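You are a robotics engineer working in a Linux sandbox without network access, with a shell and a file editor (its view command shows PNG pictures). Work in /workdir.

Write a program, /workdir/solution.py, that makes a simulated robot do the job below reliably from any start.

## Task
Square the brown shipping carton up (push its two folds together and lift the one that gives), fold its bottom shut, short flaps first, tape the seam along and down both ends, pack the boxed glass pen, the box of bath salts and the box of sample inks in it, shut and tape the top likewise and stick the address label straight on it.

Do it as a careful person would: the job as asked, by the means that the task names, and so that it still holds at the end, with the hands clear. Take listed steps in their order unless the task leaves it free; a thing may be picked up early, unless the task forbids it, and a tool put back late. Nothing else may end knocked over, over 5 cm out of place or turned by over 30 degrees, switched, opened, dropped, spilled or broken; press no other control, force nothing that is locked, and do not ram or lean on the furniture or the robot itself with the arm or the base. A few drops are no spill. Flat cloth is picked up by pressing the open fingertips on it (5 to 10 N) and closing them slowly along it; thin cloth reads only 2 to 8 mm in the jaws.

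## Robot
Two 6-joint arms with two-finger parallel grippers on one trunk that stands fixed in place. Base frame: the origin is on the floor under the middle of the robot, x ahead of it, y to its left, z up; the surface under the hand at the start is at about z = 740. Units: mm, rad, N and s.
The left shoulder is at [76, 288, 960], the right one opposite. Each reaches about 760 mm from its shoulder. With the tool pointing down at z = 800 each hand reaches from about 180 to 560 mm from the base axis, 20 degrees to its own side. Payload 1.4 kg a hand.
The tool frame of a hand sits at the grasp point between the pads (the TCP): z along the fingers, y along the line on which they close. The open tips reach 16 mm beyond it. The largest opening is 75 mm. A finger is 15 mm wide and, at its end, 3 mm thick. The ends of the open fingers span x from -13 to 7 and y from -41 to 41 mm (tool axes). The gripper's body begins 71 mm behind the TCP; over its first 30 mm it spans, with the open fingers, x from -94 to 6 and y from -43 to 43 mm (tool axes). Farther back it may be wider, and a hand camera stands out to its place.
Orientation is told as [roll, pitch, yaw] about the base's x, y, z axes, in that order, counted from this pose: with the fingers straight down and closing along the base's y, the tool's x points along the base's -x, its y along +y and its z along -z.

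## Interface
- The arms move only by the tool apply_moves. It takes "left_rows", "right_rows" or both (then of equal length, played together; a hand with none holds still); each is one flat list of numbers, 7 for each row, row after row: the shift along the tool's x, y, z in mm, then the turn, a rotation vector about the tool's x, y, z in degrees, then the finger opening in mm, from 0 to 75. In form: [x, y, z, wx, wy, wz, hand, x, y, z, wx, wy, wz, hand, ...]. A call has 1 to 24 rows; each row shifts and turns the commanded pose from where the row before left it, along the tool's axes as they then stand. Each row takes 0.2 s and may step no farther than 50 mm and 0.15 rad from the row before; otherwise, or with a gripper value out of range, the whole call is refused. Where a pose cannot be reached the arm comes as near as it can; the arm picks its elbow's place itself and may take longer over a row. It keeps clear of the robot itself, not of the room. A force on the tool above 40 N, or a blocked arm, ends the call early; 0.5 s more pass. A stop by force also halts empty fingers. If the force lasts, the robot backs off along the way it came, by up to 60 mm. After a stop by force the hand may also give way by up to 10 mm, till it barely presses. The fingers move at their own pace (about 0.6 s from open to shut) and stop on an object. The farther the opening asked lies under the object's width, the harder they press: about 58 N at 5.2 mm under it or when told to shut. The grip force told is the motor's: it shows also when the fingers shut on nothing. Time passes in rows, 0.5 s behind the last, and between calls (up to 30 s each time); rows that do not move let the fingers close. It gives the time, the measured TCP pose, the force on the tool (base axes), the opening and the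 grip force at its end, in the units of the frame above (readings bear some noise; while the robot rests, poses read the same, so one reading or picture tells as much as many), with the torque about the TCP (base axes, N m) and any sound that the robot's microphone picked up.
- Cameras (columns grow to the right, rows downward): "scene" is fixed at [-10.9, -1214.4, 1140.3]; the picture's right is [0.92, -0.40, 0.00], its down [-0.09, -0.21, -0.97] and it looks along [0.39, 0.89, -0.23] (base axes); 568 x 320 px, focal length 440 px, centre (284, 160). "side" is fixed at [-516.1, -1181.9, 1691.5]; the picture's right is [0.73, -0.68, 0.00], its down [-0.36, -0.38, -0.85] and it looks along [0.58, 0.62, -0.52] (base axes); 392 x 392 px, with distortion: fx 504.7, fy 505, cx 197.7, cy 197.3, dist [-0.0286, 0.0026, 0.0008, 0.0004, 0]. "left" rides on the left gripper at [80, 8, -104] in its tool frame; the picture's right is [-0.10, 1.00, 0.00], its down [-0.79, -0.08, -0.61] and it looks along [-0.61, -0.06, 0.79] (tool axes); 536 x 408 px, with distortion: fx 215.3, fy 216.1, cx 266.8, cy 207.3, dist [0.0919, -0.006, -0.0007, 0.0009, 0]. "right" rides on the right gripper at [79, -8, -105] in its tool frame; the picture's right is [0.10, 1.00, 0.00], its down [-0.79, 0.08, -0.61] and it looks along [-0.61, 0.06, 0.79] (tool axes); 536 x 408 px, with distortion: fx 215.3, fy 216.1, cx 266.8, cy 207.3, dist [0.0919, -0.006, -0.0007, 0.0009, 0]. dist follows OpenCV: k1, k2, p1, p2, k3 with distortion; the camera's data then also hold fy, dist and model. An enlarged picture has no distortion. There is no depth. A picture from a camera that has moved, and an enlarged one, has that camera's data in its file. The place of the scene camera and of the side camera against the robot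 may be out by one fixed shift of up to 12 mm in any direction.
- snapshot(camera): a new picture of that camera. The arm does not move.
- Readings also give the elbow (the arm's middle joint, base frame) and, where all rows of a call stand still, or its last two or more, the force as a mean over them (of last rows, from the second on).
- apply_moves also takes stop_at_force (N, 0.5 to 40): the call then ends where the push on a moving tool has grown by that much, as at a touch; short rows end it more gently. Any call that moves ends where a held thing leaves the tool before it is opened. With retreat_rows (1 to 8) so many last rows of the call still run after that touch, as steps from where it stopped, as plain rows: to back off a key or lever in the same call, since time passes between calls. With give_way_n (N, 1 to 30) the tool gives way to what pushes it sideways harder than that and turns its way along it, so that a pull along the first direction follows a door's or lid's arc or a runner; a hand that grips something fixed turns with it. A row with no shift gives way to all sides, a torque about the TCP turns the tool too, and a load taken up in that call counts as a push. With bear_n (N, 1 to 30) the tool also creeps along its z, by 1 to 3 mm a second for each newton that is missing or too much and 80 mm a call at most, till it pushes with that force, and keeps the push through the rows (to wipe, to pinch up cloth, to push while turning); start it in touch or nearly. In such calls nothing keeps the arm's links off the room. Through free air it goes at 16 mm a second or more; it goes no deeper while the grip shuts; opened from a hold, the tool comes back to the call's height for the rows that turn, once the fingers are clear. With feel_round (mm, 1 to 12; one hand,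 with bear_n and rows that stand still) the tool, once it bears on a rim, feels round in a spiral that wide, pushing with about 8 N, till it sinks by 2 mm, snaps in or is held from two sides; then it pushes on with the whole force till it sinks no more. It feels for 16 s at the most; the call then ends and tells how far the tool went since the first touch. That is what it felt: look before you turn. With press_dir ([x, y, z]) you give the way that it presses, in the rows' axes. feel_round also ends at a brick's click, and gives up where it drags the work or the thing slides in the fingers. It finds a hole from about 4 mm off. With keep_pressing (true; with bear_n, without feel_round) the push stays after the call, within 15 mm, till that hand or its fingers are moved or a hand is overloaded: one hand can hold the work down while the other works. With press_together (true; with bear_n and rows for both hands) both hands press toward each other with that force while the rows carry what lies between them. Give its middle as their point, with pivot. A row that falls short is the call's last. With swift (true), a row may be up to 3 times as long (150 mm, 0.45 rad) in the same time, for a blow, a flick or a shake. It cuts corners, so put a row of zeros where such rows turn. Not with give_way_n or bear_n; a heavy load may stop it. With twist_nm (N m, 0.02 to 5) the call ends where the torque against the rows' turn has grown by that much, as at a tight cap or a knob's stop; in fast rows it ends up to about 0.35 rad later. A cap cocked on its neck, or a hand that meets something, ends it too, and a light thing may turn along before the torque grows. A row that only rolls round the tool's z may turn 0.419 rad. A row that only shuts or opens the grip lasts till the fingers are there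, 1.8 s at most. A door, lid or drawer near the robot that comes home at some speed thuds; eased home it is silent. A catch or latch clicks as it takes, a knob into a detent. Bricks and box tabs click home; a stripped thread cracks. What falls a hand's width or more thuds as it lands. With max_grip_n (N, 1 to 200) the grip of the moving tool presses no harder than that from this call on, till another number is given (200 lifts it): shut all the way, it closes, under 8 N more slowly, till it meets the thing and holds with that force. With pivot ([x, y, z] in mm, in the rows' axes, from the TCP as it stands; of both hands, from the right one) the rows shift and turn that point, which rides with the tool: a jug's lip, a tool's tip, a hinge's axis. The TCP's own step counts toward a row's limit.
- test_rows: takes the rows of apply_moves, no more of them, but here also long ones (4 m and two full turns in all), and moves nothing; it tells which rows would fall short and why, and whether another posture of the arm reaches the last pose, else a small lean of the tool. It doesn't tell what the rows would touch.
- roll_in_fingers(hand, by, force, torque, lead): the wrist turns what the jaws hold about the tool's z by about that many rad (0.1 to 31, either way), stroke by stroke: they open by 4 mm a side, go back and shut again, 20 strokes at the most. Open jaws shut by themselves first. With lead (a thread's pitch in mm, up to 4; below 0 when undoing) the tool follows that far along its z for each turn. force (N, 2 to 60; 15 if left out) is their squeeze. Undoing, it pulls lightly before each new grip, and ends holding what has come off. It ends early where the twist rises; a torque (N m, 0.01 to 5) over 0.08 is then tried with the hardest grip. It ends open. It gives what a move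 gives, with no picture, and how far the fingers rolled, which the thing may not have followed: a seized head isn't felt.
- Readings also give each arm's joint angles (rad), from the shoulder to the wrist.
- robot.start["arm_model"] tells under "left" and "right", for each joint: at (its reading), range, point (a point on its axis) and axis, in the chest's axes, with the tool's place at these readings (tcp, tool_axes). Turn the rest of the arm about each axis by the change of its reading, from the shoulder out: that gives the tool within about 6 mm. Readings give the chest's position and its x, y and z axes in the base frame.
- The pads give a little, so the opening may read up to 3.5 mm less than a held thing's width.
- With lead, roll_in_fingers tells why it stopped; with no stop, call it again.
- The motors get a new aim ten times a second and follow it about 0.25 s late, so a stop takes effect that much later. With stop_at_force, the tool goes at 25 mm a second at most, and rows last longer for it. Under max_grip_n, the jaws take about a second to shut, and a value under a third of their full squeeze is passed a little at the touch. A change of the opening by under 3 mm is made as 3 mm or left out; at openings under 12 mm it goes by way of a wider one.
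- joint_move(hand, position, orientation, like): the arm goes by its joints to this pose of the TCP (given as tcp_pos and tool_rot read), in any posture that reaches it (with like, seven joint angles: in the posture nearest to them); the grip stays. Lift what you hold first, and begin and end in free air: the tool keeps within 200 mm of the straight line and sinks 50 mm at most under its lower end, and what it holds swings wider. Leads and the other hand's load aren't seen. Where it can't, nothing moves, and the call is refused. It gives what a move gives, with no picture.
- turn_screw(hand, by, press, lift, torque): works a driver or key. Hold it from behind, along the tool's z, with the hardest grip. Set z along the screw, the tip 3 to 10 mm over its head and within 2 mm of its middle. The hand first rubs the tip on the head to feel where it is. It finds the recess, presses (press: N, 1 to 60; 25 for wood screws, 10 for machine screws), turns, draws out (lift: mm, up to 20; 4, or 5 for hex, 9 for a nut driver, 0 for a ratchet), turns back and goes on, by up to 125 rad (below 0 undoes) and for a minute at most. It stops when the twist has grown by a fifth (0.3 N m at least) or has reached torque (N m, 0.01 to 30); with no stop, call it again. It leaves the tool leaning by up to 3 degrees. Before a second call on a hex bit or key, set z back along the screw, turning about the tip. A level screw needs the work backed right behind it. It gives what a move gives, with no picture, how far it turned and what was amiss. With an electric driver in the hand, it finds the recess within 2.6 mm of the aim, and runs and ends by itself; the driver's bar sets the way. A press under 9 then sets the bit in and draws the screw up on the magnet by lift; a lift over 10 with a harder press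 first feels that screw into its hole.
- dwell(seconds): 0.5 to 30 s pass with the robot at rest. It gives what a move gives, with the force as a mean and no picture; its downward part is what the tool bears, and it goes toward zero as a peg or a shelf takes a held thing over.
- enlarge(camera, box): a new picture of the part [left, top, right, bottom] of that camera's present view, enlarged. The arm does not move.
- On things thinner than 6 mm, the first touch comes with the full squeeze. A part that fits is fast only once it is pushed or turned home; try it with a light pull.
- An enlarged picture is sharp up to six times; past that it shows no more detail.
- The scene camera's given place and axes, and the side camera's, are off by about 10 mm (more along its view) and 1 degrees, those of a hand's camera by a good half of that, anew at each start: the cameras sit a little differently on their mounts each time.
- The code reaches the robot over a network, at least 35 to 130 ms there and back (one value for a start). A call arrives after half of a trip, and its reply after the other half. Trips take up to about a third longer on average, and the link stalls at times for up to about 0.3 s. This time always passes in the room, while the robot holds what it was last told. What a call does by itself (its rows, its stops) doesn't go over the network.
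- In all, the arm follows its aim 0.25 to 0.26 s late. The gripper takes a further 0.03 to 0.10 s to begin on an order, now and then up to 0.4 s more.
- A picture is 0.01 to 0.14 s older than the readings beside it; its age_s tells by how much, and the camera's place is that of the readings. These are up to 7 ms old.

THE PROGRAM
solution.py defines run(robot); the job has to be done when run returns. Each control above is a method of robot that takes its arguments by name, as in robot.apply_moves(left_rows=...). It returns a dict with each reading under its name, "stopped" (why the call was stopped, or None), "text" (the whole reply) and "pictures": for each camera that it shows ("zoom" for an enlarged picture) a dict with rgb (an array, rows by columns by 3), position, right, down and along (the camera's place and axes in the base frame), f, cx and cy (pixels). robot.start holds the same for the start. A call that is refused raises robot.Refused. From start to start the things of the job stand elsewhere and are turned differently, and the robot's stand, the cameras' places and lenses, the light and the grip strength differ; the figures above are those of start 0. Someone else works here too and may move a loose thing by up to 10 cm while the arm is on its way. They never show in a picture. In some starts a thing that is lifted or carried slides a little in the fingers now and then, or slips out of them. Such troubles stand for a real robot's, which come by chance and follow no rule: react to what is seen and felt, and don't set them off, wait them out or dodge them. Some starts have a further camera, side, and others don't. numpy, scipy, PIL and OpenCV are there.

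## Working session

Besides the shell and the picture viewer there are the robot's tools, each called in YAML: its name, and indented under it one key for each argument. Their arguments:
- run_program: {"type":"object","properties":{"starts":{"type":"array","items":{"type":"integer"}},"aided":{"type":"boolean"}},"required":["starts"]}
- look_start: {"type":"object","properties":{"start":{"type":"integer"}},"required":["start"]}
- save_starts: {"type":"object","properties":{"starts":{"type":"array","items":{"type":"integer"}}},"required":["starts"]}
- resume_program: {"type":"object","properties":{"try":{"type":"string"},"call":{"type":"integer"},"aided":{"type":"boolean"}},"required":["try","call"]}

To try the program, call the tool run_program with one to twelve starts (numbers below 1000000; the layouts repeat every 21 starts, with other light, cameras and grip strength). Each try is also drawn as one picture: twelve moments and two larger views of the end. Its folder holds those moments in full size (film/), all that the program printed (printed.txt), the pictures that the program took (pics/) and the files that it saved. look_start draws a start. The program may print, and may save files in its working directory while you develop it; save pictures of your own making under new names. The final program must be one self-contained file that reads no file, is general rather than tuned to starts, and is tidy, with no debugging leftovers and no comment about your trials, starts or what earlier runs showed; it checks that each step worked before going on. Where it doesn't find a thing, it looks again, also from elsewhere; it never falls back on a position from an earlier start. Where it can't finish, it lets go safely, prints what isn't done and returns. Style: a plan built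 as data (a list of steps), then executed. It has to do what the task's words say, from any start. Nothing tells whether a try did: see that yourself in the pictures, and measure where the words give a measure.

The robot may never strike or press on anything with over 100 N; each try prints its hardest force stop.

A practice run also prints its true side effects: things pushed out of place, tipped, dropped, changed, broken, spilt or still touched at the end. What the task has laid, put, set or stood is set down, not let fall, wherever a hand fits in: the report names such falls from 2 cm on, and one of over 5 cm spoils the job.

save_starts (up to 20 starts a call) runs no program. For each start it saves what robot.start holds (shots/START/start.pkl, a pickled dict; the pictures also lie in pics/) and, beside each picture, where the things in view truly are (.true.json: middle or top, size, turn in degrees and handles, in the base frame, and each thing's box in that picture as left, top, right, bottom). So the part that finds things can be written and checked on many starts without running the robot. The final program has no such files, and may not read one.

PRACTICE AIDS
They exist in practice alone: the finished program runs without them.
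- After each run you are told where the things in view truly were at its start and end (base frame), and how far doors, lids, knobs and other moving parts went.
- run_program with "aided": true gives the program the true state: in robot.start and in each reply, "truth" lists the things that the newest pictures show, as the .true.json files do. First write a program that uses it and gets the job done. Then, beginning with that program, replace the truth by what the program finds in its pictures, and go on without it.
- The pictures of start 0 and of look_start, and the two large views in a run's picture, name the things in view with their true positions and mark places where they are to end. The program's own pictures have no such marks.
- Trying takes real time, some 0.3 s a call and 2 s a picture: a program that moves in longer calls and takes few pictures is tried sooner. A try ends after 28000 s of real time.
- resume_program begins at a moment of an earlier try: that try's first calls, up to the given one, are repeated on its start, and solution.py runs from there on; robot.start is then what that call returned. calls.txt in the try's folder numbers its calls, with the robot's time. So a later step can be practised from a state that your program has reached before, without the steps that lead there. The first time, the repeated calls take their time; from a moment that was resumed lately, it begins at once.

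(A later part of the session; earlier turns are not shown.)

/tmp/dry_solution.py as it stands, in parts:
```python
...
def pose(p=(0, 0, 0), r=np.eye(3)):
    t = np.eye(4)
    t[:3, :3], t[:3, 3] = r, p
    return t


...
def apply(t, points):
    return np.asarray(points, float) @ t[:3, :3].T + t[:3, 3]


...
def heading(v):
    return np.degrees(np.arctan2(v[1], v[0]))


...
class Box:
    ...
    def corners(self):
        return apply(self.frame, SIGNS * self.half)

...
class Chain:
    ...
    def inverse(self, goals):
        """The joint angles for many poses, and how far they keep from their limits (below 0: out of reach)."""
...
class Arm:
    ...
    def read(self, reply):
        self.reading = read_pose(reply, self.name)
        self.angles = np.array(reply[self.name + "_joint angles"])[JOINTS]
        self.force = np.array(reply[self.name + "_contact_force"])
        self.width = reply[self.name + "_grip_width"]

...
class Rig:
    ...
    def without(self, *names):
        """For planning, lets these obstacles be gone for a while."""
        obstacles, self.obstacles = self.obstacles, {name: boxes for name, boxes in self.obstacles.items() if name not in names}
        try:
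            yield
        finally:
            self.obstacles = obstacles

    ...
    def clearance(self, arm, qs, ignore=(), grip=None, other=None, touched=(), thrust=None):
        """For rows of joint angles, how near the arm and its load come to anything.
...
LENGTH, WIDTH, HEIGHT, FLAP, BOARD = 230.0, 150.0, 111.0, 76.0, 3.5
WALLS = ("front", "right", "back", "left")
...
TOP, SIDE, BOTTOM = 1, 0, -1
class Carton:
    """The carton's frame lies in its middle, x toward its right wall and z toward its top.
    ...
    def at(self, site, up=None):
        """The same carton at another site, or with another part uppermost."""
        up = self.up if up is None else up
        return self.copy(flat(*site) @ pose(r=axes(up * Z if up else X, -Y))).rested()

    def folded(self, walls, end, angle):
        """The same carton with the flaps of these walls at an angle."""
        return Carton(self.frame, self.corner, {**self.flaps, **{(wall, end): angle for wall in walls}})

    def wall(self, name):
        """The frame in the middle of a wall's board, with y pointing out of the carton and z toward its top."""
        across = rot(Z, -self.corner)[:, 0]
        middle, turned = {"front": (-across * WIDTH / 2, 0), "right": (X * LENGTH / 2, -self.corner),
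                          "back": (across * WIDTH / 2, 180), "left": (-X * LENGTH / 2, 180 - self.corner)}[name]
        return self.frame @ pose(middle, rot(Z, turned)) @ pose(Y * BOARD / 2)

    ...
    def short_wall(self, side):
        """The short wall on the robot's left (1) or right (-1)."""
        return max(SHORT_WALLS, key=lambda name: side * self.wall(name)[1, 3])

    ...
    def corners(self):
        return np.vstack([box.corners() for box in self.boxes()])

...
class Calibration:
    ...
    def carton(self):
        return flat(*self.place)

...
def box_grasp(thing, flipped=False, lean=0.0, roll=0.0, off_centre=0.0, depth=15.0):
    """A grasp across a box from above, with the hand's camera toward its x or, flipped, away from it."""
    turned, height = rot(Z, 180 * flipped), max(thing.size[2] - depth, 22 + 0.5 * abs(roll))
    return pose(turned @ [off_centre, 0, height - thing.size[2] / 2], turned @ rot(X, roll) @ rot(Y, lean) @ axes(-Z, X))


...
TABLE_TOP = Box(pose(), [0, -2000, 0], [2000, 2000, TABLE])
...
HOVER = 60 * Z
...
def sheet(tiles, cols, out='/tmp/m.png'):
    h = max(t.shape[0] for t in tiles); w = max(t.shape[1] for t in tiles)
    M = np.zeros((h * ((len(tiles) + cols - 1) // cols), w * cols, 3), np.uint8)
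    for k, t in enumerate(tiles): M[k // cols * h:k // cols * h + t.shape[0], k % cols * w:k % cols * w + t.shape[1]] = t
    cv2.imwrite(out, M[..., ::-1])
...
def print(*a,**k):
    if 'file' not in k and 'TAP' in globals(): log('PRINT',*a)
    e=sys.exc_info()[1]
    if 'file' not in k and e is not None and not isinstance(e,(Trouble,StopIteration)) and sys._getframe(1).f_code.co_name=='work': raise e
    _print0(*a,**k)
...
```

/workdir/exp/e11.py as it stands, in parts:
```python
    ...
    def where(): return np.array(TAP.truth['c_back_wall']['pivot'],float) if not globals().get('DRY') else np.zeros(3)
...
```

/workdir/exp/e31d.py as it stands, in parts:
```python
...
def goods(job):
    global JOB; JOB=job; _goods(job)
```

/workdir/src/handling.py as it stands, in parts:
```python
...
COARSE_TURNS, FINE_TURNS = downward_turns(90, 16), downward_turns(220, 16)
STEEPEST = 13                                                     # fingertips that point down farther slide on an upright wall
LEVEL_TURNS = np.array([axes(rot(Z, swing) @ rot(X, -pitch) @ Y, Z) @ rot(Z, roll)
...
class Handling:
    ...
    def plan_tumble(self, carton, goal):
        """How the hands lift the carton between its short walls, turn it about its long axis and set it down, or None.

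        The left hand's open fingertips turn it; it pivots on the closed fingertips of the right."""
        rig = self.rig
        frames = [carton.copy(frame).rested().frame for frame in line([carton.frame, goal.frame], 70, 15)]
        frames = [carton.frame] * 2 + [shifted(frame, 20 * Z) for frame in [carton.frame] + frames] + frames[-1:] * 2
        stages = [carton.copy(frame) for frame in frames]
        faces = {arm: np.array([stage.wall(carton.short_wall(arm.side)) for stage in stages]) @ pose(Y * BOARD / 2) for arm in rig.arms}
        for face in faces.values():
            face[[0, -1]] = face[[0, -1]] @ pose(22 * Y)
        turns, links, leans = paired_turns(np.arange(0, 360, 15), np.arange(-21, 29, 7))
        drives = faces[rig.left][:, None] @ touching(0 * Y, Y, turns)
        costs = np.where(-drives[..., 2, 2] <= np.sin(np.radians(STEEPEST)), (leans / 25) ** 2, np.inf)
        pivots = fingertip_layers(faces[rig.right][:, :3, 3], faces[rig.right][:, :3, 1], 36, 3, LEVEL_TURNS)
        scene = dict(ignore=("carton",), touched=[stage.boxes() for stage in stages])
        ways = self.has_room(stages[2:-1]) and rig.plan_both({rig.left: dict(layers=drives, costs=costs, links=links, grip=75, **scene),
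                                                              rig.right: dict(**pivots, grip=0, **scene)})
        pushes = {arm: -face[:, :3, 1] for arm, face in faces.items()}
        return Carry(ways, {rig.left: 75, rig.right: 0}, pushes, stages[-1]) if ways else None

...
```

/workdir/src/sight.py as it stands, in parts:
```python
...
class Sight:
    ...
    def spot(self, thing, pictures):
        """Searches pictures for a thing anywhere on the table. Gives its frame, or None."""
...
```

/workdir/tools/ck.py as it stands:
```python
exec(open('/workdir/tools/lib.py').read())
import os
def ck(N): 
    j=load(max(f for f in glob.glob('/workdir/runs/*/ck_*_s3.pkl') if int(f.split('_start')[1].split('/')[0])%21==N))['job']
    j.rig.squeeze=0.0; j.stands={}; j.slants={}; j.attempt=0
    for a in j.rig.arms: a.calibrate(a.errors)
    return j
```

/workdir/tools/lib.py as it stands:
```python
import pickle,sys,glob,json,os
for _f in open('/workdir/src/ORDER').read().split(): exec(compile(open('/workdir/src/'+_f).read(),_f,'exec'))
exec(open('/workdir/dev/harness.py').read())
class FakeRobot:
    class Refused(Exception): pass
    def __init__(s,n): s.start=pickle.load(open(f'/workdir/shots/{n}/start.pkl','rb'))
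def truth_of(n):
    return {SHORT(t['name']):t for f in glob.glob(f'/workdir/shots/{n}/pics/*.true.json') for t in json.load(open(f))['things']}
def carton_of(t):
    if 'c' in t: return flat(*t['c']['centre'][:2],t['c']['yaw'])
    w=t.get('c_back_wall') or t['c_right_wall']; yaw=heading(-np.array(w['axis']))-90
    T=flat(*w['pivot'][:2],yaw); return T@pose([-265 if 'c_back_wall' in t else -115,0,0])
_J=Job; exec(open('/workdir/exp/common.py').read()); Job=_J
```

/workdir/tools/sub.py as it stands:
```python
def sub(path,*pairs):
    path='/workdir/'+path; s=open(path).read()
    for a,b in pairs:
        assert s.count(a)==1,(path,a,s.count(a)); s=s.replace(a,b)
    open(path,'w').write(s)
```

```bash
cd /workdir && cat > /tmp/e.py <<'E'
exec(open('/workdir/tools/sub.py').read())
sub('src/handling.py',('''        faces = {arm: np.array([stage.wall(carton.short_wall(arm.side)) for stage in stages]) @ pose(Y * BOARD / 2) for arm in rig.arms}
''','''        spot = np.array([0, BOARD / 2, RISE * (TOP in (carton.up, goal.up))])
        faces = {arm: np.array([stage.wall(carton.short_wall(arm.side)) for stage in stages]) @ pose(spot) for arm in rig.arms}
'''),
('''        costs = np.where(-drives[..., 2, 2] <= np.sin(np.radians(STEEPEST)), (leans / 25) ** 2, np.inf)
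''','''        on_wall = spot[2] + 41 * np.abs(turns[:, 2, 1]) < HEIGHT / 2 - 10
        costs = np.where(on_wall & (-drives[..., 2, 2] <= np.sin(np.radians(STEEPEST))), (leans / 25) ** 2, np.inf)
'''),("STEEPEST = 13 ","RISE = 16\nSTEEPEST = 13 "))
E
python3 /tmp/e.py; cat > /tmp/t3.py <<'E'
exec(open('/workdir/tools/ck.py').read())
j=ck(4); rig=j.rig
e=Carton(np.eye(4)); sh=e.folded(WALLS,BOTTOM,90)
rig.obstacles={}
for RISE in (0,12,20,28):
    print(RISE)
    for y in (-120,-160,-200,-240):
        row=[]
        for yaw in (-5,3):
          for x in (370,400,430,460,490,520):
            p=j.hands.plan_tumble(sh.at([x,y,yaw],SIDE),sh.at([x,y,yaw],TOP))
            row.append('%3.0f/%2.0f'%(p.ways[rig.left].cost,p.ways[rig.right].cost) if p else '   -  ')
          row.append('|')
        print(y,*row)
E
time python3 /tmp/t3.py; cat /tmp/dr_out.txt
```

```text
0
-120    -      -    34/12  30/11  31/10    -   |    -      -      -      -    22/17  18/16 |
-160    -      -    25/14  21/16  22/14  27/12 |    -      -      -    24/22  17/25  14/23 |
-200    -    24/13  19/15  16/18  17/20  20/18 |    -      -      -    18/25  14/27  12/28 |
-240  24/15  18/17  14/19  13/20  14/21    -   |    -      -    18/25  14/27  12/28  11/31 |
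12
-120  32/ 9  29/11  31/12  37/11  40/10    -   |    -      -    25/18  20/19  20/17  21/15 |
-160  25/10  21/13  22/15  25/16  28/13  31/12 |    -      -    18/20  14/23  14/25  16/22 |
-200  18/13  16/13  17/15  19/18  20/20  22/17 |    -    20/19  14/22  11/25  11/27  13/28 |
-240  13/15  12/17  13/20  15/20  16/22    -   |  20/37  14/27  11/26  10/27  10/29  11/31 |
20
-120  30/ 9  31/12  33/12  37/11  41/10  42/ 9 |  19/13  15/16  16/18  18/18  16/16  18/15 |
-160  18/11  20/14  20/15  22/15  25/13  28/12 |  16/16  11/18  11/20  12/22  12/24  12/22 |
-200  12/13  14/14  13/16  15/18  17/19  19/17 |  13/17   9/20   9/22   9/25   9/27  10/28 |
-240   9/15  10/17  11/20  12/21  13/22  19/23 |  10/27   9/26   9/26   9/27   9/29   9/31 |
28
-120    -      -      -      -      -      -   |    -      -      -      -      -      -   |
-160    -      -      -      -      -      -   |    -      -      -      -      -      -   |
-200    -      -      -      -      -      -   |    -      -      -      -      -      -   |
-240    -      -      -      -      -      -   |    -      -      -      -      -      -   |
real	0m28.468s
user	0m28.060s
sys	0m0.171s
```

```bash
cd /workdir && cat > /tmp/e.py <<'E'
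exec(open('/workdir/tools/sub.py').read())
sub('src/handling.py',("RISE = 16\n","RISE = 20                                                         # how far over their middles the upright carton's walls are clamped\n"))
E
python3 /tmp/e.py; cat /tmp/dr_out.txt; cat >> tools/ck.py <<'E'
def plan_view(j,extra=(),scale=.6):
    im=np.full((int(1000*scale),int(1500*scale),3),255,np.uint8); P=lambda p:np.round(np.column_stack([(650-p[:,1]),(1050-p[:,0])])*scale).astype(np.int32)
    cv2.polylines(im,[P(apply(j.sight.table,np.array([[0,0,0],[700,0,0],[700,1300,0],[0,1300,0.]])))],True,(0,0,0))
    for k,bs in list(j.rig.obstacles.items())+list(extra):
        for b in bs: cv2.polylines(im,[cv2.convexHull(P(b.corners()))],True,(200,0,0) if k in j.goods else (0,0,200) if k in j.rig.obstacles else (0,160,0))
    for y in (288,-288): cv2.circle(im,tuple(P(np.array([[76,y,0]]))[0].tolist()),8,(0,0,0)); cv2.circle(im,tuple(P(np.array([[76,y,0]]))[0].tolist()),int(500*scale),(200,200,200))
    return im
E
cat > /tmp/t3.py <<'E'
exec(open('/workdir/tools/ck.py').read())
tiles=[]
for N in (9,11):
    j=ck(N); print(N,j.sight.table[:2,3],{k:(t.frame[:2,3].round(),round(heading(t.frame[:,0]))) for k,t in {**j.goods,'l':j.label,'g':j.gun}.items()})
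    tiles.append(plan_view(j))
sheet(tiles,2)
E
python3 /tmp/t3.py; grep -v "poor\|no plan" /tmp/dry/9/log.txt | cut -c1-200 | tail -14;  grep -v "poor\|no plan" /tmp/dry/11/log.txt | cut -c1-200 | grep -A22 "STEP 14"
```

```text
9 [ 354.  -869.5] {'pen': (array([538., 223.]), 103), 'bath salts': (array([706., 203.]), 55), 'inks': (array([605.,  43.]), 113), 'l': (array([726.,  43.]), -23), 'g': (array([ 606., -606.]), -16)}
11 [ 376.8 -849.8] {'pen': (array([407., 278.]), 115), 'bath salts': (array([521., 214.]), 88), 'inks': (array([610.,  84.]), 163), 'l': (array([610., 208.]), -3), 'g': (array([ 654., -544.]), 32)}
50 0s   end True cpu78
50 0s STEP 4 move the goods out of the way
50 0s   take left pen [538.  223.4] 103 tool z [0.04, -0.17, -0.98]
58 13s   put [480. 350.] -90
64 24s   take left inks [604.7  42.6] 113 tool z [0.25, -0.59, -0.77]
71 36s   put [630. 350.] -120
76 46s PRINT move the goods out of the way: the goods cannot be moved out of the way
79 49s PRINT move the goods out of the way: the goods cannot be moved out of the way
82 52s PRINT move the goods out of the way: the goods cannot be moved out of the way
85 54s PRINT move the goods out of the way: the goods cannot be moved out of the way
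88 57s PRINT move the goods out of the way: the goods cannot be moved out of the way
91 60s   end False cpu2
91 60s PRINT stopped after step 4
91 60s PRINT 9 dry: robot s 60 cpu s 80
330 505s STEP 14 pack the pen
341 529s   seen [482.2, -145.8, 2.7] up1.00 c93.0 [90,90,90,90] [0,0,0,0]
351 552s   seen [476.7, -148.6, 3.4] up1.00 c93.0 [90,90,90,90] [0,0,0,0]
351 552s   take left pen [407.4 277.5] 115 tool z [0.21, -0.45, -0.87]
359 564s   put [420.  60.] 150
364 571s   take right pen [420.  60.] 150 tool z [0.0, 0.0, -1.0]
379 603s   end True cpu4
379 603s STEP 15 pack the bath salts
383 607s   seen [481.1, -153.7, 2.4] up1.00 c93.0 [90,90,90,90] [0,0,0,0]
393 630s   seen [476.6, -156.9, 3.2] up1.00 c93.0 [90,90,90,90] [0,0,0,0]
393 630s PRINT pack the bath salts: the left hand cannot pass the bath salts to the right one
407 657s   seen [482.1, -153.0, 5.1] up1.00 c93.0 [90,90,90,90] [0,0,0,0]
418 679s   seen [483.3, -147.5, 3.6] up1.00 c93.0 [90,90,90,90] [0,0,0,0]
418 679s PRINT pack the bath salts: the left hand cannot pass the bath salts to the right one
435 708s   seen [483.8, -155.3, 3.9] up1.00 c93.0 [90,90,90,90] [0,0,0,0]
446 731s   seen [482.4, -157.1, 3.5] up1.00 c93.0 [90,90,90,90] [0,0,0,0]
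446 731s PRINT pack the bath salts: the left hand cannot pass the bath salts to the right one
462 759s   seen [479.0, -146.9, 2.3] up1.00 c93.0 [90,90,90,90] [0,0,0,0]
462 759s PRINT pack the bath salts: the left hand cannot pass the bath salts to the right one
474 781s   seen [479.9, -148.6, 1.7] up1.00 c93.0 [90,90,90,90] [0,0,0,0]
474 781s PRINT pack the bath salts: the left hand cannot pass the bath salts to the right one
477 783s   end False cpu11
477 783s PRINT stopped after step 15
```

View /tmp/m.png

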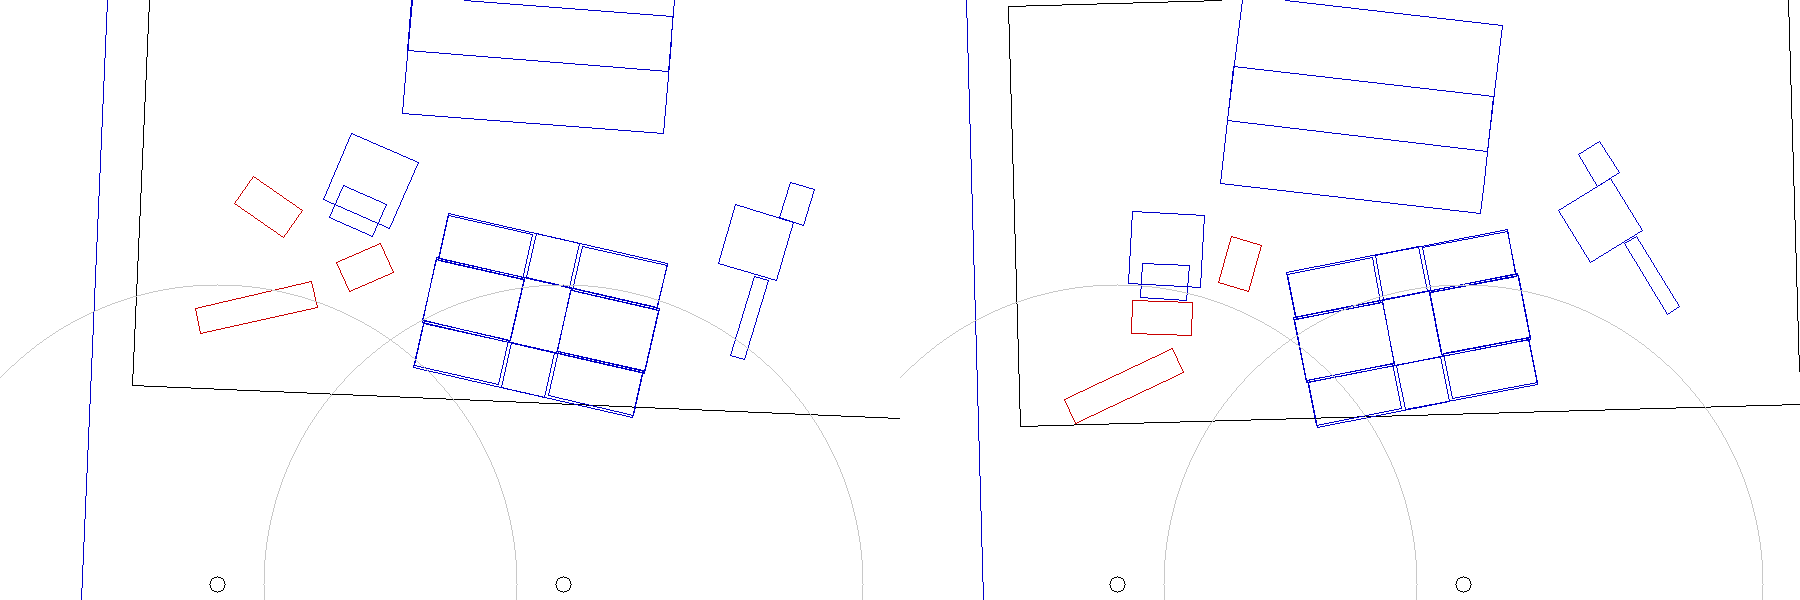

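```bash
cd /workdir && cat /tmp/dr_out.txt; cat > /tmp/t3.py <<'E'
exec(open('/workdir/tools/ck.py').read())
for N in (9,11):
    j=ck(N); rig=j.rig; th=j.goods['bath salts']; arm=rig.left
    with rig.without('pen','carton'):
      for flipped in (0,1):
        print(N,'flipped',flipped)
        for roll in (-45,-35,-25,-15,0,15,25,35,45):
            row=[]
            for lean in range(-60,61,15):
                g=box_grasp(th,flipped,lean,roll); t=th.frame@g
                qs,sl=arm.chain.inverse(np.array([t,pose(HOVER)@t]))
                f=rig.clearance(arm,qs,(th.name,'table','arm'),71,touched=[TABLE_TOP]).min()
                row.append('%4.0f/%3.0f'%(np.degrees(sl.min()),f) if sl.min()>0 else '    .   ')
            if any('/' in r for r in row): print('%4d'%roll,*row)
E
python3 /tmp/t3.py; python3 - <<'E'
exec(open('/workdir/tools/lib.py').read())
for n in range(20):
    try: t=truth_of(n)
    except Exception as e: print(n,e); continue
    print(n,*[f"{k[:5]}({t[k]['centre'][0]:.0f},{t[k]['centre'][1]:.0f},{t[k]['yaw']:.0f})" for k in ('pen','bath_salts','sample_inks','address_label') if k in t])
E
```

```text
9 flipped 0
 -45   10/-29   11/-11   10/  8    8/ 22    4/ 26     .        .        .        .   
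 -35    7/-33    9/-11    8/  1    6/ 23    2/ 27     .        .        .        .   
 -25     .       7/-10    7/ -3     .        .        .        .        .        .   
9 flipped 1
  25     .        .        .        .        .        .        .      15/-11   22/ -5
  35     .        .        .        .        .       4/ 27   26/ 24   34/ -9   35/ -3
  45     .        .        .        .        .      29/ 25   42/ 25   43/ -7   37/ -2
11 flipped 0
 -45    9/-29   24/-11   37/ -4   39/ -1   32/ -2   27/ -1   23/ -1   17/ -2    7/ -2
 -35    0/-33   29/-11   41/ -6   40/ -1   34/ -2   28/ -1   23/ -1   17/ -1    6/ -3
 -25     .      25/-11   44/ -7   40/ -5   34/ -4   29/ -4   23/ -5   16/ -6    6/-10
 -15     .      12/ -8   29/-14   40/ -9   34/ -6   29/ -7   23/ -8   16/-14    6/-10
   0     .        .       4/-14   14/ -7   21/ -9   25/-11   23/ -8   16/-10    7/-15
11 flipped 1
   0   16/-27   24/ -6   27/-13   26/ -7   21/ -9   15/-11    8/ -8     .        .   
  15   24/-33   38/ -8   32/-14   26/ -9   20/ -6   14/ -7    6/ -8     .        .   
  25   22/-34   37/-11   31/ -6   26/ -5   20/ -4   14/ -5    5/ -6     .        .   
  35   20/-32   35/-11   31/ -4   26/ -1   21/ -1   14/ -1    5/ -1     .        .   
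  45   18/-29   33/-11   31/ -2   26/ -2   21/ -2   15/ -1    6/ -1     .        .   
0 pen(242,63,-83) bath_(381,147,-46) sampl(416,22,27) addre(534,62,-78)
1 pen(414,174,-82) bath_(540,165,107) sampl(438,-63,173) addre(650,15,-82)
2 pen(244,52,-89) bath_(368,183,29) sampl(393,74,-153) addre(499,68,-99)
3 pen(348,189,-84) bath_(451,241,109) sampl(539,208,90) addre(657,123,-100)
4 pen(313,116,73) bath_(478,219,-14) sampl(436,91,-161) addre(581,65,-85)
5 pen(455,187,81) bath_(607,89,140) sampl(484,-17,144) addre(646,-72,-80)
6 pen(393,162,-112) bath_(511,323,-104) sampl(547,114,-52) addre(663,167,-115)
7 pen(379,36,-112) bath_(510,-34,12) sampl(633,122,91) addre(616,-28,-89)
8 pen(366,121,-86) bath_(471,168,174) sampl(463,37,16) addre(606,124,-71)
9 pen(524,248,-74) bath_(692,233,-124) sampl(594,64,-59) addre(718,73,-112)
10 pen(239,122,-89) bath_(382,143,139) sampl(345,-2,-133) addre(510,115,-110)
11 pen(401,272,113) bath_(511,205,-92) sampl(597,73,161) addre(604,197,-94)
12 pen(276,72,97) bath_(398,168,151) sampl(358,-44,-83) addre(593,19,-90)
13 pen(336,133,-91) bath_(484,131,-66) sampl(609,254,-85) addre(607,122,-85)
14 pen(350,91,-11) bath_(282,338,-42) sampl(408,230,-75) addre(527,110,-100)
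15 pen(266,76,81) bath_(388,132,-91) sampl(385,-26,-3) addre(492,17,-91)
16 pen(380,177,-89) bath_(539,236,145) sampl(380,-2,158) addre(620,78,-78)
17 pen(305,75,-91) bath_(408,25,-70) sampl(555,118,-104) addre(586,-68,-67)
18 pen(382,198,86) bath_(492,219,-48) sampl(358,-7,-144) addre(600,70,-90)
19 pen(249,150,-78) bath_(404,171,9) sampl(353,-24,-8) addre(500,20,-90)
```

```bash
cd /workdir && cat /tmp/dr_out.txt; grep -H "relook 0\|lost\|left the tool\|PRINT" runs/06[02]_start*/log.txt runs/07[45]*/log.txt | cut -c6-210 | head -50; cat src/label.py src/calib.py
```

```text
[4] sites{1:[450,-165,3],-1:[430,-170,3],0:[410,-215,3]}{1:33,-1:40}{1:[450,-210,3],-1:[430,-170,3]}
stand the carton upright: the hands cannot turn the carton over
stick the label on: the left arm cannot follow its way
Done.
4 dry: robot s 1042 cpu s 76
[9] sites{1:[480,-135,3],-1:[475,-170,3],0:[470,-200,-5]}{1:33,-1:40}{1:[495,-135,3],-1:[490,-170,3]}
move the goods out of the way: the goods cannot be moved out of the way
stopped after step 4
9 dry: robot s 60 cpu s 80
[11] sites{1:[450,-150,3],-1:[460,-170,3],0:[455,-200,-5]}{1:40,-1:40}{1:[480,-150,3],-1:[475,-170,3]}
stand the carton upright: the hands cannot turn the carton over
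pack the bath salts: the left hand cannot pass the bath salts to the right one
stopped after step 15
11 dry: robot s 783 cpu s 89
[12] sites{1:[450,-165,3],-1:[430,-170,3],0:[395,-200,3]}{1:40,-1:40}{1:[450,-180,3],-1:[430,-170,3]}
choose where to work: there is no room to work in
stand the carton bottom up: the hands cannot turn the carton over
stand the carton upright: the hands cannot turn the carton over
Done.
12 dry: robot s 1165 cpu s 141
[2] 
choose where to work: there is no room to work in
stopped after step 3
2 dry: robot s 14 cpu s 67
060_start0/log.txt:83 158s PRINT move the goods out of the way: a hand has lost what it held
060_start0/log.txt:84 159s PRINT move the goods out of the way: a hand has lost what it held
060_start0/log.txt:85 160s PRINT move the goods out of the way: a hand has lost what it held
060_start0/log.txt:86 161s PRINT move the goods out of the way: a hand has lost what it held
060_start0/log.txt:87 162s PRINT move the goods out of the way: a hand has lost what it held
060_start0/log.txt:87 162s PRINT stopped after step 4
060_start3/log.txt:76 161s PRINT lay the tape gun ready: the hand has missed the tape gun
060_start3/log.txt:88 174s   relook 0 tape gun [ 517.7 -540.9] -1 err [ 3.1 -2.   0. ] 0.3 tilt 0 
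060_start3/log.txt:88 174s PRINT lay the tape gun ready: the hand has missed the tape gun
060_start3/log.txt:100 187s PRINT lay the tape gun ready: the hand has missed the tape gun
060_start3/log.txt:111 198s   relook 0 tape gun [ 540.4 -545.1] -2 err [11.8 -2.9  0. ] 0.5 tilt 0 BAD
060_start3/log.txt:111 198s PRINT lay the tape gun ready: the hand has missed the tape gun
060_start3/log.txt:114 201s PRINT stopped after step 5
060_start4/log.txt:77 158s   >> stopped in row 6 (left hand): the held thing left the tool; the commanded pose is now the measured one []
060_start4/log.txt:78 161s PRINT move the goods out of the way: a hand has lost what it held
060_start4/log.txt:79 162s PRINT move the goods out of the way: a hand has lost what it held
060_start4/log.txt:80 163s PRINT move the goods out of the way: a hand has lost what it held
060_start4/log.txt:81 164s PRINT move the goods out of the way: a hand has lost what it held
060_start4/log.txt:82 165s PRINT move the goods out of the way: a hand has lost what it held
060_start4/log.txt:82 165s PRINT stopped after step 4
060_start5/log.txt:128 236s   relook 0 tape gun [ 417.4 -624.3] 38 err [ 2.7 -1.3  0. ] 1.1 tilt 0 
060_start5/log.txt:201 382s PRINT square the carton: the fingertips have slipped off the carton
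060_start5/log.txt:227 437s PRINT square the carton: the hands cannot reach the carton's folds
060_start5/log.txt:229 443s PRINT stopped after step 8
062_start0/log.txt:74 164s   relook 0 pen [234.5  62.1] 98 err [0.  0.  0.5] -0.0 tilt 0 
062_start0/log.txt:83 175s   >> stopped in row 3 (left hand): the held thing left the tool; the commanded pose is now the measured one []
062_start0/log.txt:83 175s PRINT move the goods out of the way: a move has been stopped short
062_start0/log.txt:99 196s   >> stopped in row 4 (left hand): the held thing left the tool; the commanded pose is now the measured one []
062_start0/log.txt:99 196s PRINT move the goods out of the way: a move has been stopped short
062_start0/log.txt:266 432s PRINT stopped after step 6
062_start3/log.txt:186 397s PRINT stand the carton bottom up: the hands cannot turn the carton over
062_start3/log.txt:189 407s PRINT stand the carton bottom up: the hands cannot turn the carton over
062_start3/log.txt:192 415s PRINT stand the carton bottom up: the hands cannot turn the carton over
062_start3/log.txt:195 422s PRINT stand the carton bottom up: the hands cannot turn the carton over
062_start3/log.txt:198 429s PRINT stand the carton bottom up: the hands cannot turn the carton over
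062_start3/log.txt:201 436s PRINT stopped after step 9
062_start4/log.txt:113 223s   relook 0 tape gun [ 293.2 -717.9] -143 err [6.3 2.6 0. ] -0.1 tilt 0 
062_start4/log.txt:152 309s PRINT square the carton: the hands cannot reach the carton's folds
062_start4/log.txt:155 314s PRINT square the carton: the hands cannot reach the carton's folds
062_start4/log.txt:158 318s PRINT square the carton: the hands cannot reach the carton's folds
062_start4/log.txt:161 321s PRINT square the carton: the hands cannot reach the carton's folds
062_start4/log.txt:164 325s PRINT square the carton: the hands cannot reach the carton's folds
062_start4/log.txt:167 329s PRINT stopped after step 8
062_start5/log.txt:110 206s   relook 0 inks [353.4 304.1] -90 err [-0.4 -2.1  0.5] -0.7 tilt 0 
062_start5/log.txt:110 206s PRINT lay the tape gun ready: the tape gun cannot be laid ready
062_start5/log.txt:113 211s PRINT lay the tape gun ready: the tape gun cannot be laid ready
062_start5/log.txt:116 216s PRINT lay the tape gun ready: the tape gun cannot be laid ready
062_start5/log.txt:119 221s PRINT lay the tape gun ready: the tape gun cannot be laid ready
062_start5/log.txt:122 226s PRINT lay the tape gun ready: the tape gun cannot be laid ready
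062_start5/log.txt:125 231s PRINT stopped after step 5
# ----------------------------------------------------------------------------------------------------------------------
# The label
# ----------------------------------------------------------------------------------------------------------------------

LABEL_LENGTH, PINCHED = 114.0, 14.0
LABEL_SPOT = pose([-8, -18, 0])                                   # in the frame of the seam
Pinch = namedtuple("Pinch", "swing side")
PINCHES = [Pinch(swing, side) for swing in (-15, 0, -28, 15, -40, 28) for side in (-1, 1)]
Sticking = namedtuple("Sticking", "take lay pin dab")


def pinching(label, pinch, pitch, raised=0.0):
    """The tool's pose with the label's near end between the fingertips, raised about its far end by so many degrees."""
    tip = LABEL_LENGTH / 2 * X - (LABEL_LENGTH - PINCHED) * rot(Y, raised)[:, 0]
    return label @ pose(tip, rot(Y, pitch) @ rot(Z, pinch.swing) @ axes(X, pinch.side * Y)) @ pose(-TIP)


class Labelling:
    """The left hand takes the label and lays it on the carton, the right one pins it, and the left one dabs it down."""

    def __init__(self, rig, hands):
        self.rig, self.hands = rig, hands

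    def plan_taking(self, label, pinch):
        ways = [[at @ pose(-35 * Z), at, pinching(label, pinch, pitch, 25), shifted(at, 70 * Z - 20 * label[:3, 0])]
                for pitch in (0, 10, 20, 30) for at in [pinching(label, pinch, pitch)]]
        return self.rig.choose(self.rig.left, ways, np.array([0, 1, 3, 12]), grip=14, room=2, ignore=("label", "arm"))

    def plan_dabbing(self, carton, spot):
        turns, links, leans = paired_turns([0, 180], np.arange(-56, 57, 8))
        faces = np.array([spot @ pose([x, 0, above], axes(-Y, X)) for x, above in ((50, 20), (50, 0), (-50, 0))])
        return self.rig.plan(self.rig.left, faces[:, None] @ touching(0 * Y, Y, turns), ((np.abs(leans) - 30) / 25) ** 2,
                             links, grip=56, ignore=("carton", "arm"), touched=[carton.boxes()] * 3)

    def plan(self, carton, label):
        """The ways of both hands for sticking this label on the carton, or None."""
        rig, walls, spot, best = self.rig, carton.boxes(), seam_of(carton) @ LABEL_SPOT, None
        points = apply(spot, [[44, 0, 25], [44, 0, 0], [5, 0, 0], [5, 0, 25]])
        dab = self.plan_dabbing(carton, spot)
        for pinch in PINCHES if dab else ():
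            take = self.plan_taking(label, pinch)
            ways = [[shifted(pinching(spot, pinch, pitch, 50), 25 * Z)] + [pinching(spot, pinch, pitch, raised) for raised in (45, 30, 17, 6)]
                    + [pinching(spot, pinch, pitch, 6) @ pose(-40 * Z)] for pitch in (28, 34, 40)]
            lay = take and rig.choose(rig.left, ways, np.array([0, 1, 4]), grip=8, ignore=("carton", "arm"), touched=[walls] * 6, room=2)
            with rig.left.supposing(grip=8):
                pin = lay and rig.plan(rig.right, **fingertip_layers(points, np.tile(Z, (4, 1)), 55), grip=0, thrust=-5 * Z,
                                       ignore=("carton",), touched=[walls] * 4, others=lay.qs[[4] * 4])
            cost = pin and take.cost + lay.cost + pin.cost + abs(pinch.swing) / 8
            if pin and (best is None or cost < best[0]):
                best = cost, Sticking(take, lay, pin, dab)

    def take(self, way):
        rig, left = self.rig, self.rig.left
        self.hands.go_to({left: way}, {left: 14})
        rig.straight({left: way.poses[1]}, step=8)
        rig.settle(left, within=1.2)
        rig.fingers({left: 0})
        rig.straight({left: way.poses[2:]}, step=8)
        self.note("label taken")

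    def press(self, arm, at, force):
        """Comes down on a place from just above it, and presses."""
        self.rig.straight({arm: [shifted(at, 10 * Z), at, at]}, {arm: np.outer([0, 0, -force], Z)}, rows=2)

    def lift(self, arm):
        self.rig.straight({arm: [arm.target, shifted(arm.target, 10 * Z)]}, rows=2)

    def lay(self, lay, pin):
        rig, (left, right) = self.rig, self.rig.arms
        with left.supposing(held=np.array([[0, 0, z, 42] for z in (45, 80)])):
            self.hands.go_to({left: lay})
        rig.straight({left: lay.poses[1]}, step=8)
        rig.settle(left, within=1.2)
        rig.straight({left: lay.poses[2:5]}, step=6)
        self.note("laid")
        self.hands.go_to({right: pin})
        self.press(right, pin.poses[1], 5)
        self.lift(right)
        self.press(right, pin.poses[2], 5)
        self.note("pinned")
        rig.fingers({left: 8})
        rig.straight({left: lay.poses[5]}, step=4)
        self.lift(right)
        rig.straight({right: pin.poses[3]})
        rig.park(right)

    def dab(self, way):
        """Presses the label on with the left fingertips, place by place."""
        left = self.rig.left
        for opening in (16, 56):
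            self.hands.go_to({left: way}, {left: opening})
            for share in np.linspace(0, 1, 6):
                self.press(left, blend(way.poses[1], way.poses[2], share), 7)
                self.lift(left)
            self.note("dabbed")
# ----------------------------------------------------------------------------------------------------------------------
# Finding the flat carton, and calibrating the arms on it
# ----------------------------------------------------------------------------------------------------------------------


def flat_outline():
    """The upper face's edges of the flat carton, clockwise from above, about the middle of its lower long wall."""
    def edge(*corners):
        return [[x, y, min(12.5, 7 + (x + 115) * 5.5 / 150)] for x, y in corners]
    half = [edge((-111.6, 52), (-111.6, 128)), edge((-111.6, 128), (32, 128)), edge((38, 131.4), (261.8, 131.4)),
            edge((261.8, 131.4), (261.8, 55.5)), edge((32, 128), (32, 55.5)), edge((38, 55.5), (38, 131.4))]
    return np.vstack([half, np.array(half)[:, ::-1] * [1, -1, 1]])


FLAT_OUTLINE = flat_outline()
FLAT_MIDDLE = np.array([75.0, 0, 10])


def spot_flat_carton(picture, near=None):
    """Searches a picture for the flat carton. Gives its frame and how well it fits, from 0 to 1."""
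    cell = 5.0
    xs, ys = np.meshgrid(np.arange(0, 900, cell), np.arange(-800, 450, cell))
    points = np.stack([xs, ys, np.full_like(xs, TABLE + 10)], axis=-1)
    card = sample(picture.like("card"), picture.pixels(points))
    votes = ((2 * card - 1) * picture.shows(points)).astype(np.float32)
    u, v = np.meshgrid(*[np.arange(-56, 57) * cell] * 2)
    best = (-1, None)
    for yaw in np.arange(-130, -49, 2.0):
        local = np.abs(np.stack([u, v], axis=-1) @ rot(Z, yaw)[:2, :2]) - [187, 130]
        outside = local.max(axis=-1)
        kernel = np.where(outside < 0, 1 + 2.0 * (outside > -25), -3.0 * (outside < 25)).astype(np.float32)
        score = cv2.filter2D(votes, -1, kernel / np.abs(kernel).sum(), borderType=cv2.BORDER_CONSTANT)
        allowed = (xs > 230) & (xs < 720) if near is None else np.hypot(xs - near[0], ys - near[1]) < 130
        k = np.argmax(np.where(allowed, score, -1))
        if score.flat[k] > best[0]:
            best = (score.flat[k], flat(xs.flat[k], ys.flat[k], yaw) @ pose(-FLAT_MIDDLE * [1, 1, 0]))
    return best[1], best[0]


def fit_flat_carton(picture, frame):
    """Lays the flat carton's outline on a picture. Gives its edges and its pose for the camera, or None."""
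    start, x = inv(picture.frame) @ frame, np.zeros(6)
    middle = pose(FLAT_MIDDLE)

    def outline(x):
        return apply(start @ middle @ twist(x) @ inv(middle), FLAT_OUTLINE)
    for search, scale in ((16, 3), (10, 2), (7, 1), (7, 1), (3, 0.5), (2, 0.4)):
        edges = Edges(picture, picture.warmth, outline(x), search, 0.04, spacing=6, aim=search * (search < 8))
        if search > 8:
            keep = edges.index % 6 < 4
            edges.index, edges.part, edges.normal, edges.pixels = (a[keep] for a in (edges.index, edges.part, edges.normal, edges.pixels))
        if len(edges.index) < 40:
            return None
        x, _ = solve(lambda x: edges.residuals(outline(x)), x, [20, 20, 12, 3, 3, 4], scale=scale)
    support = edges.support(outline(x))
    if support.sum() < 0.7 * edges.expected.sum() or (support >= 5).sum() < 7:
        return None
    return edges, start @ middle @ twist(x) @ inv(middle)


class Calibration:
    """Finds the errors of both arms, and where the flat carton lies, from pictures of it."""

    def __init__(self, rig):
        self.rig, self.views, self.doubtful, self.place = rig, [], False, None

    @property
    def carton(self):
        return flat(*self.place)

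    def count(self, arm):
        return sum(picture.arm is arm for picture, _ in self.views)

    def camera(self, arm, bent, errors):
        return arm.base(errors) @ arm.motors.forward(arm.links(bent, errors)) @ arm.mount @ twist(errors[11:])

    def add(self, picture):
        """Takes a picture in, if it shows the carton well. Where two in a row disagree with the others, it has moved."""
        fit = fit_flat_carton(picture, self.carton) if self.views else None
        if fit is None:
            frame, score = spot_flat_carton(picture)
            fit = fit_flat_carton(picture, frame) if score > 0.35 else None
        if fit is None:
            return
        seen = picture.frame @ fit[1]
        place = np.array([seen[0, 3], seen[1, 3], heading(seen[:, 0])])
        self.views.append((picture, fit[0]))
        if len(self.views) == 1:
            self.place = place
        if self.update() < 3:
            self.doubtful = False
            return
        self.views, self.place = (self.views[-1:], place) if self.doubtful or len(self.views) < 2 else (self.views[:-1], self.place)
        self.doubtful = not self.doubtful
        self.update()

    def misfits(self, view, errors, place):
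        picture, edges = view
        return edges.residuals(apply(inv(self.camera(picture.arm, picture.bent, errors)) @ flat(*place), FLAT_OUTLINE))[::2]

    def update(self):
        """Fits all pictures anew. Gives by how many pixels the worst of them is off."""
        n, arms, cache = len(ERROR_SPREAD), self.rig.arms, {}

        def each(x):
            for k, view in enumerate(self.views):
                errors = x[:n] if view[0].arm is arms[0] else x[n:2 * n]
                key = (k, errors.tobytes(), x[-3:].tobytes())
                if key not in cache:
                    cache[key] = self.misfits(view, errors, x[-3:])
                yield cache[key]

        x = np.concatenate([arm.errors for arm in arms] + [self.place])
        sigma, centre = np.r_[ERROR_SPREAD, ERROR_SPREAD, [100.0] * 3], np.r_[np.zeros(2 * n), self.place]
        for scale in (15, 5, 1.5):
            x, _ = solve(lambda x: np.concatenate(list(each(x))), x, sigma, centre, scale, rounds=2)
        self.place = x[-3:]
        for k, arm in enumerate(arms):
            arm.calibrate(x[k * n:(k + 1) * n])
        return max(np.median(np.abs(misfits)) for misfits in each(x))

    def pictures(self):
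        """Its pictures, placed by what is known now."""
        for picture, _ in self.views:
            picture.frame = self.camera(picture.arm, picture.bent, picture.arm.errors)
        return [picture for picture, _ in self.views]

    def next_view(self, arm):
        """The free posture from which another picture of the carton tells most about this arm."""
        def slopes(bent):
            here = self.camera(arm, bent, arm.errors)
            moves = [inv(here) @ self.camera(arm, bent, arm.errors + 0.01 * step) for step in np.diag(ERROR_SPREAD)]
            return np.array([np.r_[m[:3, 3], np.degrees(logm(m[:3, :3])) / 0.25] for m in moves]).T * 100

        known = np.eye(len(ERROR_SPREAD))
        for picture, _ in self.views:
            if picture.arm is arm:
                known += slopes(picture.bent).T @ slopes(picture.bent)
        random, middle = self.rig.random, apply(self.carton, FLAT_MIDDLE)
        eyes = random.uniform([180, middle[1] - 230, 940], [600, middle[1] + 280, 1130], (500, 3))
        qs, slack = arm.chain.inverse(arm.aimed(eyes, middle + random.normal(0, 20, eyes.shape), random.uniform(-110, 110, len(eyes)), 14))
        qs = qs[(slack > 0) & (qs[:, 2] > 0.9)]
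        qs = qs[self.rig.clearance(arm, qs) > 25]
        best = (-1, None)
        for q in qs[:60]:
            corners = apply(inv(arm.chain.forward(q) @ arm.camera) @ self.carton, FLAT_OUTLINE.reshape(-1, 3))
            pixels = arm.lens.project(corners)
            if (arm.lens.inside(pixels) & (pixels[:, 1] < 290)).mean() > 0.8:
                jac = slopes(q - arm.offset(q, arm.errors))
                best = max(best, (np.linalg.slogdet(known + jac.T @ jac)[1], q), key=lambda b: b[0])
        return best[1]
```

```bash
cd /workdir && sed -n 72,84p runs/060_start0/log.txt | cut -c1-220; echo; sed -n 68,79p runs/060_start4/log.txt | cut -c1-220; echo;  sed -n 70,112p runs/062_start0/log.txt | cut -c1-200; ls runs/060_start4 runs/062_start0
```

```text
238 396s   . arrived l[ 0.3 -1.  -0.3] r[0.6 1.  0.1] | [378.7, -286.6, -4.6] up-0.00 c2.0 [0,0,0,0] [0,0,0,0]
247 408s   seen [376.8, -287.3, -5.3] up0.00 c2.0 [0,0,0,0] [0,0,0,0] cpu1
247 408s   true [377.5, -287.3, -4.9] up-0.00 c2.0 [0,0,0,0] [0,0,0,0] 
251 412s   seen [378.0, -287.5, -5.6] up0.00 c2.0 [0,0,0,0] [0,0,0,0] cpu1
251 412s   true [377.6, -287.4, -4.9] up0.00 c2.0 [0,0,0,0] [0,0,0,0] 
257 423s   . arrived l[-0.   0.5  0.4] r[-0.1 -0.5  0.5] | [377.5, -287.3, -4.9] up-0.00 c2.0 [0,0,0,0] [0,0,0,0]
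266 432s   seen [376.1, -287.5, -5.5] up0.00 c1.9 [0,0,0,0] [0,0,0,0] cpu1
266 432s   true [377.2, -287.4, -4.9] up-0.00 c2.0 [0,0,0,0] [0,0,0,0] 
266 432s   end False cpu12
266 432s PRINT stopped after step 6
runs/060_start4:
calls.txt
cases
ck_0048_s3.pkl
ck_0048_s4.pkl
film
film.png
log.txt
looks
pics
printed.txt
solution.py
trace.txt

runs/062_start0:
calls.txt
cases
ck_0051_s3.pkl
ck_0051_s4.pkl
ck_0147_s5.pkl
ck_0173_s6.pkl
film
film.png
log.txt
looks
pics
printed.txt
solution.py
trace.txt
```

```bash
cd /workdir && grep -n -B6 -A1 "a hand has lost" runs/060_start0/log.txt | head -9 | cut -c1-220; echo; grep -B6 -A1 "held thing left" runs/060_start4/log.txt | cut -c1-220; echo;  grep -A45 "STEP 4" runs/062_start0/log.txt | cut -c1-200; grep -A12 "STEP 6" runs/062_start0/log.txt | cut -c1-200
```

```text
20-58 120s   relook 1 bath salts [380.5 146.9] 135 err [-7.1 -3.7  0. ] -0.5 tilt 0 
21-67 134s   grasp bath salts  [-0.3  1.3 -2. ] [ 0.2 -0.2  0.3] w 54.0 true-old [-8.7 -2.2 -1.4] true-new [-9.9 -2.5  0.6] 1
22-72 140s   relook 1 bath salts [326.5 349.1] -90 err [-2.8 10.3  0. ] -0.5 tilt 0 BAD
23-77 150s   relook 1 pen [241.4  61.2] 98 err [-2.4 -5.7  0.5] -0.2 tilt 0 
24-78 151s   >>  ["left hand out of reach, approached as far as the arm can: row 2 (row 2: the arm would meet the robot's body; short by 4.0 mm and 0.0 rad)"]
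25-79 151s   >>  ["left hand out of reach, approached as far as the arm can: row 1 (row 1: the arm would meet the robot's body; short by 29.0 mm and 0.017 rad)"]
26:83 158s PRINT move the goods out of the way: a hand has lost what it held
27:84 159s PRINT move the goods out of the way: a hand has lost what it held
28:85 160s PRINT move the goods out of the way: a hand has lost what it held

48 103s STEP 4 move the goods out of the way
52 120s   relook 1 pen [310.8 117.8] 73 err [0.2 1.2 0.5] 0.5 tilt 0 
60 132s   grasp pen  [-9.1 -0.2 -4.3] [-0.  -1.6  0.1] w 42.9 true-old [ 2.8 -0.9 -0.1] true-new [2.7 8.1 4.3] 0
60 132s   grasp BAD
68 141s   relook 1 pen [268.2 325.6] 90 err [2.2 3.3 0.5] 0.6 tilt 0 
72 148s   relook 1 inks [433.4  92.7] 19 err [-1.1  1.3  0.5] 0.5 tilt 0 
77 158s   >> stopped in row 6 (left hand): the held thing left the tool; the commanded pose is now the measured one []
78 161s PRINT move the goods out of the way: a hand has lost what it held

51 109s STEP 4 move the goods out of the way
56 136s   relook 1 bath salts [379.5 148.6] 134 err [-5.7 -5.2  0. ] -0.7 tilt 0 
62 143s   grasp0 bath salts [-2.1  0.4  2.7] [0.1 0.5 0.1] w 54.2 true-old [-6.6  0.3  0.2] 0
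65 149s   grasp bath salts [ 1.2 -0.1  5.4] [-0.1 -1.3 -0.1] w 54.2 true-old [-12.    2.7  -4.7] 1
70 155s   relook 1 bath salts [476.2 350.9] -90 err [ 0.  11.6  0. ] -0.5 tilt 0 BAD
74 164s   search pen [242.8  39. ] 98 err [-24.   -4.9   0.5] -0.2 tilt 0 BAD
74 164s   relook 0 pen [234.5  62.1] 98 err [0.  0.  0.5] -0.0 tilt 0 
77 166s   relook 1 pen [239.6  63.9] 98 err [ 1.1 -5.3  0.5] -0.3 tilt 0 
82 173s   grasp0 pen [-0.2 -3.1 10.3] [ 0.4  1.2 -0.3] w 47.6 true-old [-7.1 -1.9  0.6] 0
83 175s   >> stopped in row 3 (left hand): the held thing left the tool; the commanded pose is now the measured one []
83 175s PRINT move the goods out of the way: a move has been stopped short
90 183s   search pen [234.2  64.1] 98 err [ 0.3 -5.8  0.5] -0.5 tilt 0 
93 187s   relook 1 pen [232.2  64.5] 98 err [ 1.1 -3.9  0.5] -0.4 tilt 0 
98 194s   grasp0 pen [ 0.  -2.1  7.4] [ 0.3 -2.5  0.3] w 47.8 true-old [-7.8 -1.7  0.6] 0
99 196s   >> stopped in row 4 (left hand): the held thing left the tool; the commanded pose is now the measured one []
99 196s PRINT move the goods out of the way: a move has been stopped short
106 204s   search pen [227.   62.4] 98 err [-0.5 -8.5  0.5] -0.3 tilt 0 
109 208s   relook 1 pen [221.8  65.7] 98 err [ 3.5 -3.9  0.5] -0.1 tilt 0 
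114 213s   grasp0 pen unseen w 48.0 true-old [-6.4 -4.   0.6] 0
125 229s   relook 1 pen [604.8 323.6] -90 err [8.2 9.7 0.5] -0.9 tilt 0 BAD
128 236s   relook 1 inks [417.4  25.8] 28 err [ 7.7 -2.8  0.5] -0.4 tilt 0 
137 245s   grasp0 inks [0.6 1.9 1. ] [ 0.1 -0.7  0.2] w 51.2 true-old [-9.   1.7  0.7] 0
140 250s   grasp inks [ 0.7 -0.   6.1] [0.1 0.1 0.1] w 51.2 true-old [-13.5  -4.7  -5.8] 1
147 257s   relook 1 inks [295.9 348.5] 89 err [  3.3 -11.3   0.5] -0.8 tilt 0 BAD
147 257s   end True cpu9
147 257s CHECKPOINT s5
147 257s STEP 5 lay the tape gun ready
154 269s   relook 1 tape gun [ 404.9 -630.2] 7 err [-4.   0.7  0. ] 0.9 tilt 0 
164 278s   grasp0 tape gun [-0.7 -0.1  0.8] [-0.  -0.6  0. ] w 21.8 true-old [4.7 0.4 1.1] 0
167 286s   grasp tape gun [ 0.1 -0.2 -0.1] [-0.   0.1  0.1] w 21.8 true-old [ 4.1  0.6 -0.6] 0
173 292s   relook 1 tape gun [ 297.5 -739.2] -144 err [ 8.2 -1.6  0. ] 0.2 tilt 0 
173 292s   end True cpu3
173 292s CHECKPOINT s6
173 292s STEP 6 slide the flat carton to its site
177 299s   seen [405.0, -240.1, 5.1] up0.00 c1.8 [0,0,0,0] [0,0,0,0] cpu1
177 299s   true [405.7, -240.0, 5.6] up-0.00 c2.0 [0,0,0,0] [0,0,0,0] 
183 312s   . arrived l[-1.1  0.4 -0.8] r[ 0.1 -0.8  0. ] | [405.7, -240.0, 5.6] up-0.00 c2.0 [0,0,0,0] [0,0,0,0]
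192 326s   seen [385.4, -280.2, -3.9] up0.00 c1.8 [0,0,0,0] [0,0,0,0] cpu1
192 326s   true [386.5, -280.0, -3.4] up-0.00 c2.0 [0,0,0,0] [0,0,0,0] 
196 329s   seen [386.2, -281.0, -3.7] up0.00 c1.8 [0,0,0,0] [0,0,0,0] cpu1
196 329s   true [386.6, -280.0, -3.3] up0.00 c2.0 [0,0,0,0] [0,0,0,0] 
202 340s   . arrived l[ 0.  -1.6 -1.3] r[-1.4  0.7  0.4] | [386.6, -280.0, -3.4] up-0.00 c2.0 [0,0,0,0] [0,0,0,0]
211 349s   seen [378.0, -286.6, -5.5] up0.00 c1.9 [0,0,0,0] [0,0,0,0] cpu1
211 349s   true [379.2, -286.5, -4.7] up0.00 c2.0 [0,0,0,0] [0,0,0,0] 
215 355s   seen [378.1, -286.7, -5.2] up0.00 c2.3 [0,0,0,0] [0,0,0,0] cpu1
215 355s   true [379.2, -286.5, -4.7] up0.00 c2.0 [0,0,0,0] [0,0,0,0] 
173 292s STEP 6 slide the flat carton to its site
177 299s   seen [405.0, -240.1, 5.1] up0.00 c1.8 [0,0,0,0] [0,0,0,0] cpu1
177 299s   true [405.7, -240.0, 5.6] up-0.00 c2.0 [0,0,0,0] [0,0,0,0] 
183 312s   . arrived l[-1.1  0.4 -0.8] r[ 0.1 -0.8  0. ] | [405.7, -240.0, 5.6] up-0.00 c2.0 [0,0,0,0] [0,0,0,0]
192 326s   seen [385.4, -280.2, -3.9] up0.00 c1.8 [0,0,0,0] [0,0,0,0] cpu1
192 326s   true [386.5, -280.0, -3.4] up-0.00 c2.0 [0,0,0,0] [0,0,0,0] 
196 329s   seen [386.2, -281.0, -3.7] up0.00 c1.8 [0,0,0,0] [0,0,0,0] cpu1
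196 329s   true [386.6, -280.0, -3.3] up0.00 c2.0 [0,0,0,0] [0,0,0,0] 
202 340s   . arrived l[ 0.  -1.6 -1.3] r[-1.4  0.7  0.4] | [386.6, -280.0, -3.4] up-0.00 c2.0 [0,0,0,0] [0,0,0,0]
211 349s   seen [378.0, -286.6, -5.5] up0.00 c1.9 [0,0,0,0] [0,0,0,0] cpu1
211 349s   true [379.2, -286.5, -4.7] up0.00 c2.0 [0,0,0,0] [0,0,0,0] 
215 355s   seen [378.1, -286.7, -5.2] up0.00 c2.3 [0,0,0,0] [0,0,0,0] cpu1
215 355s   true [379.2, -286.5, -4.7] up0.00 c2.0 [0,0,0,0] [0,0,0,0] 
```

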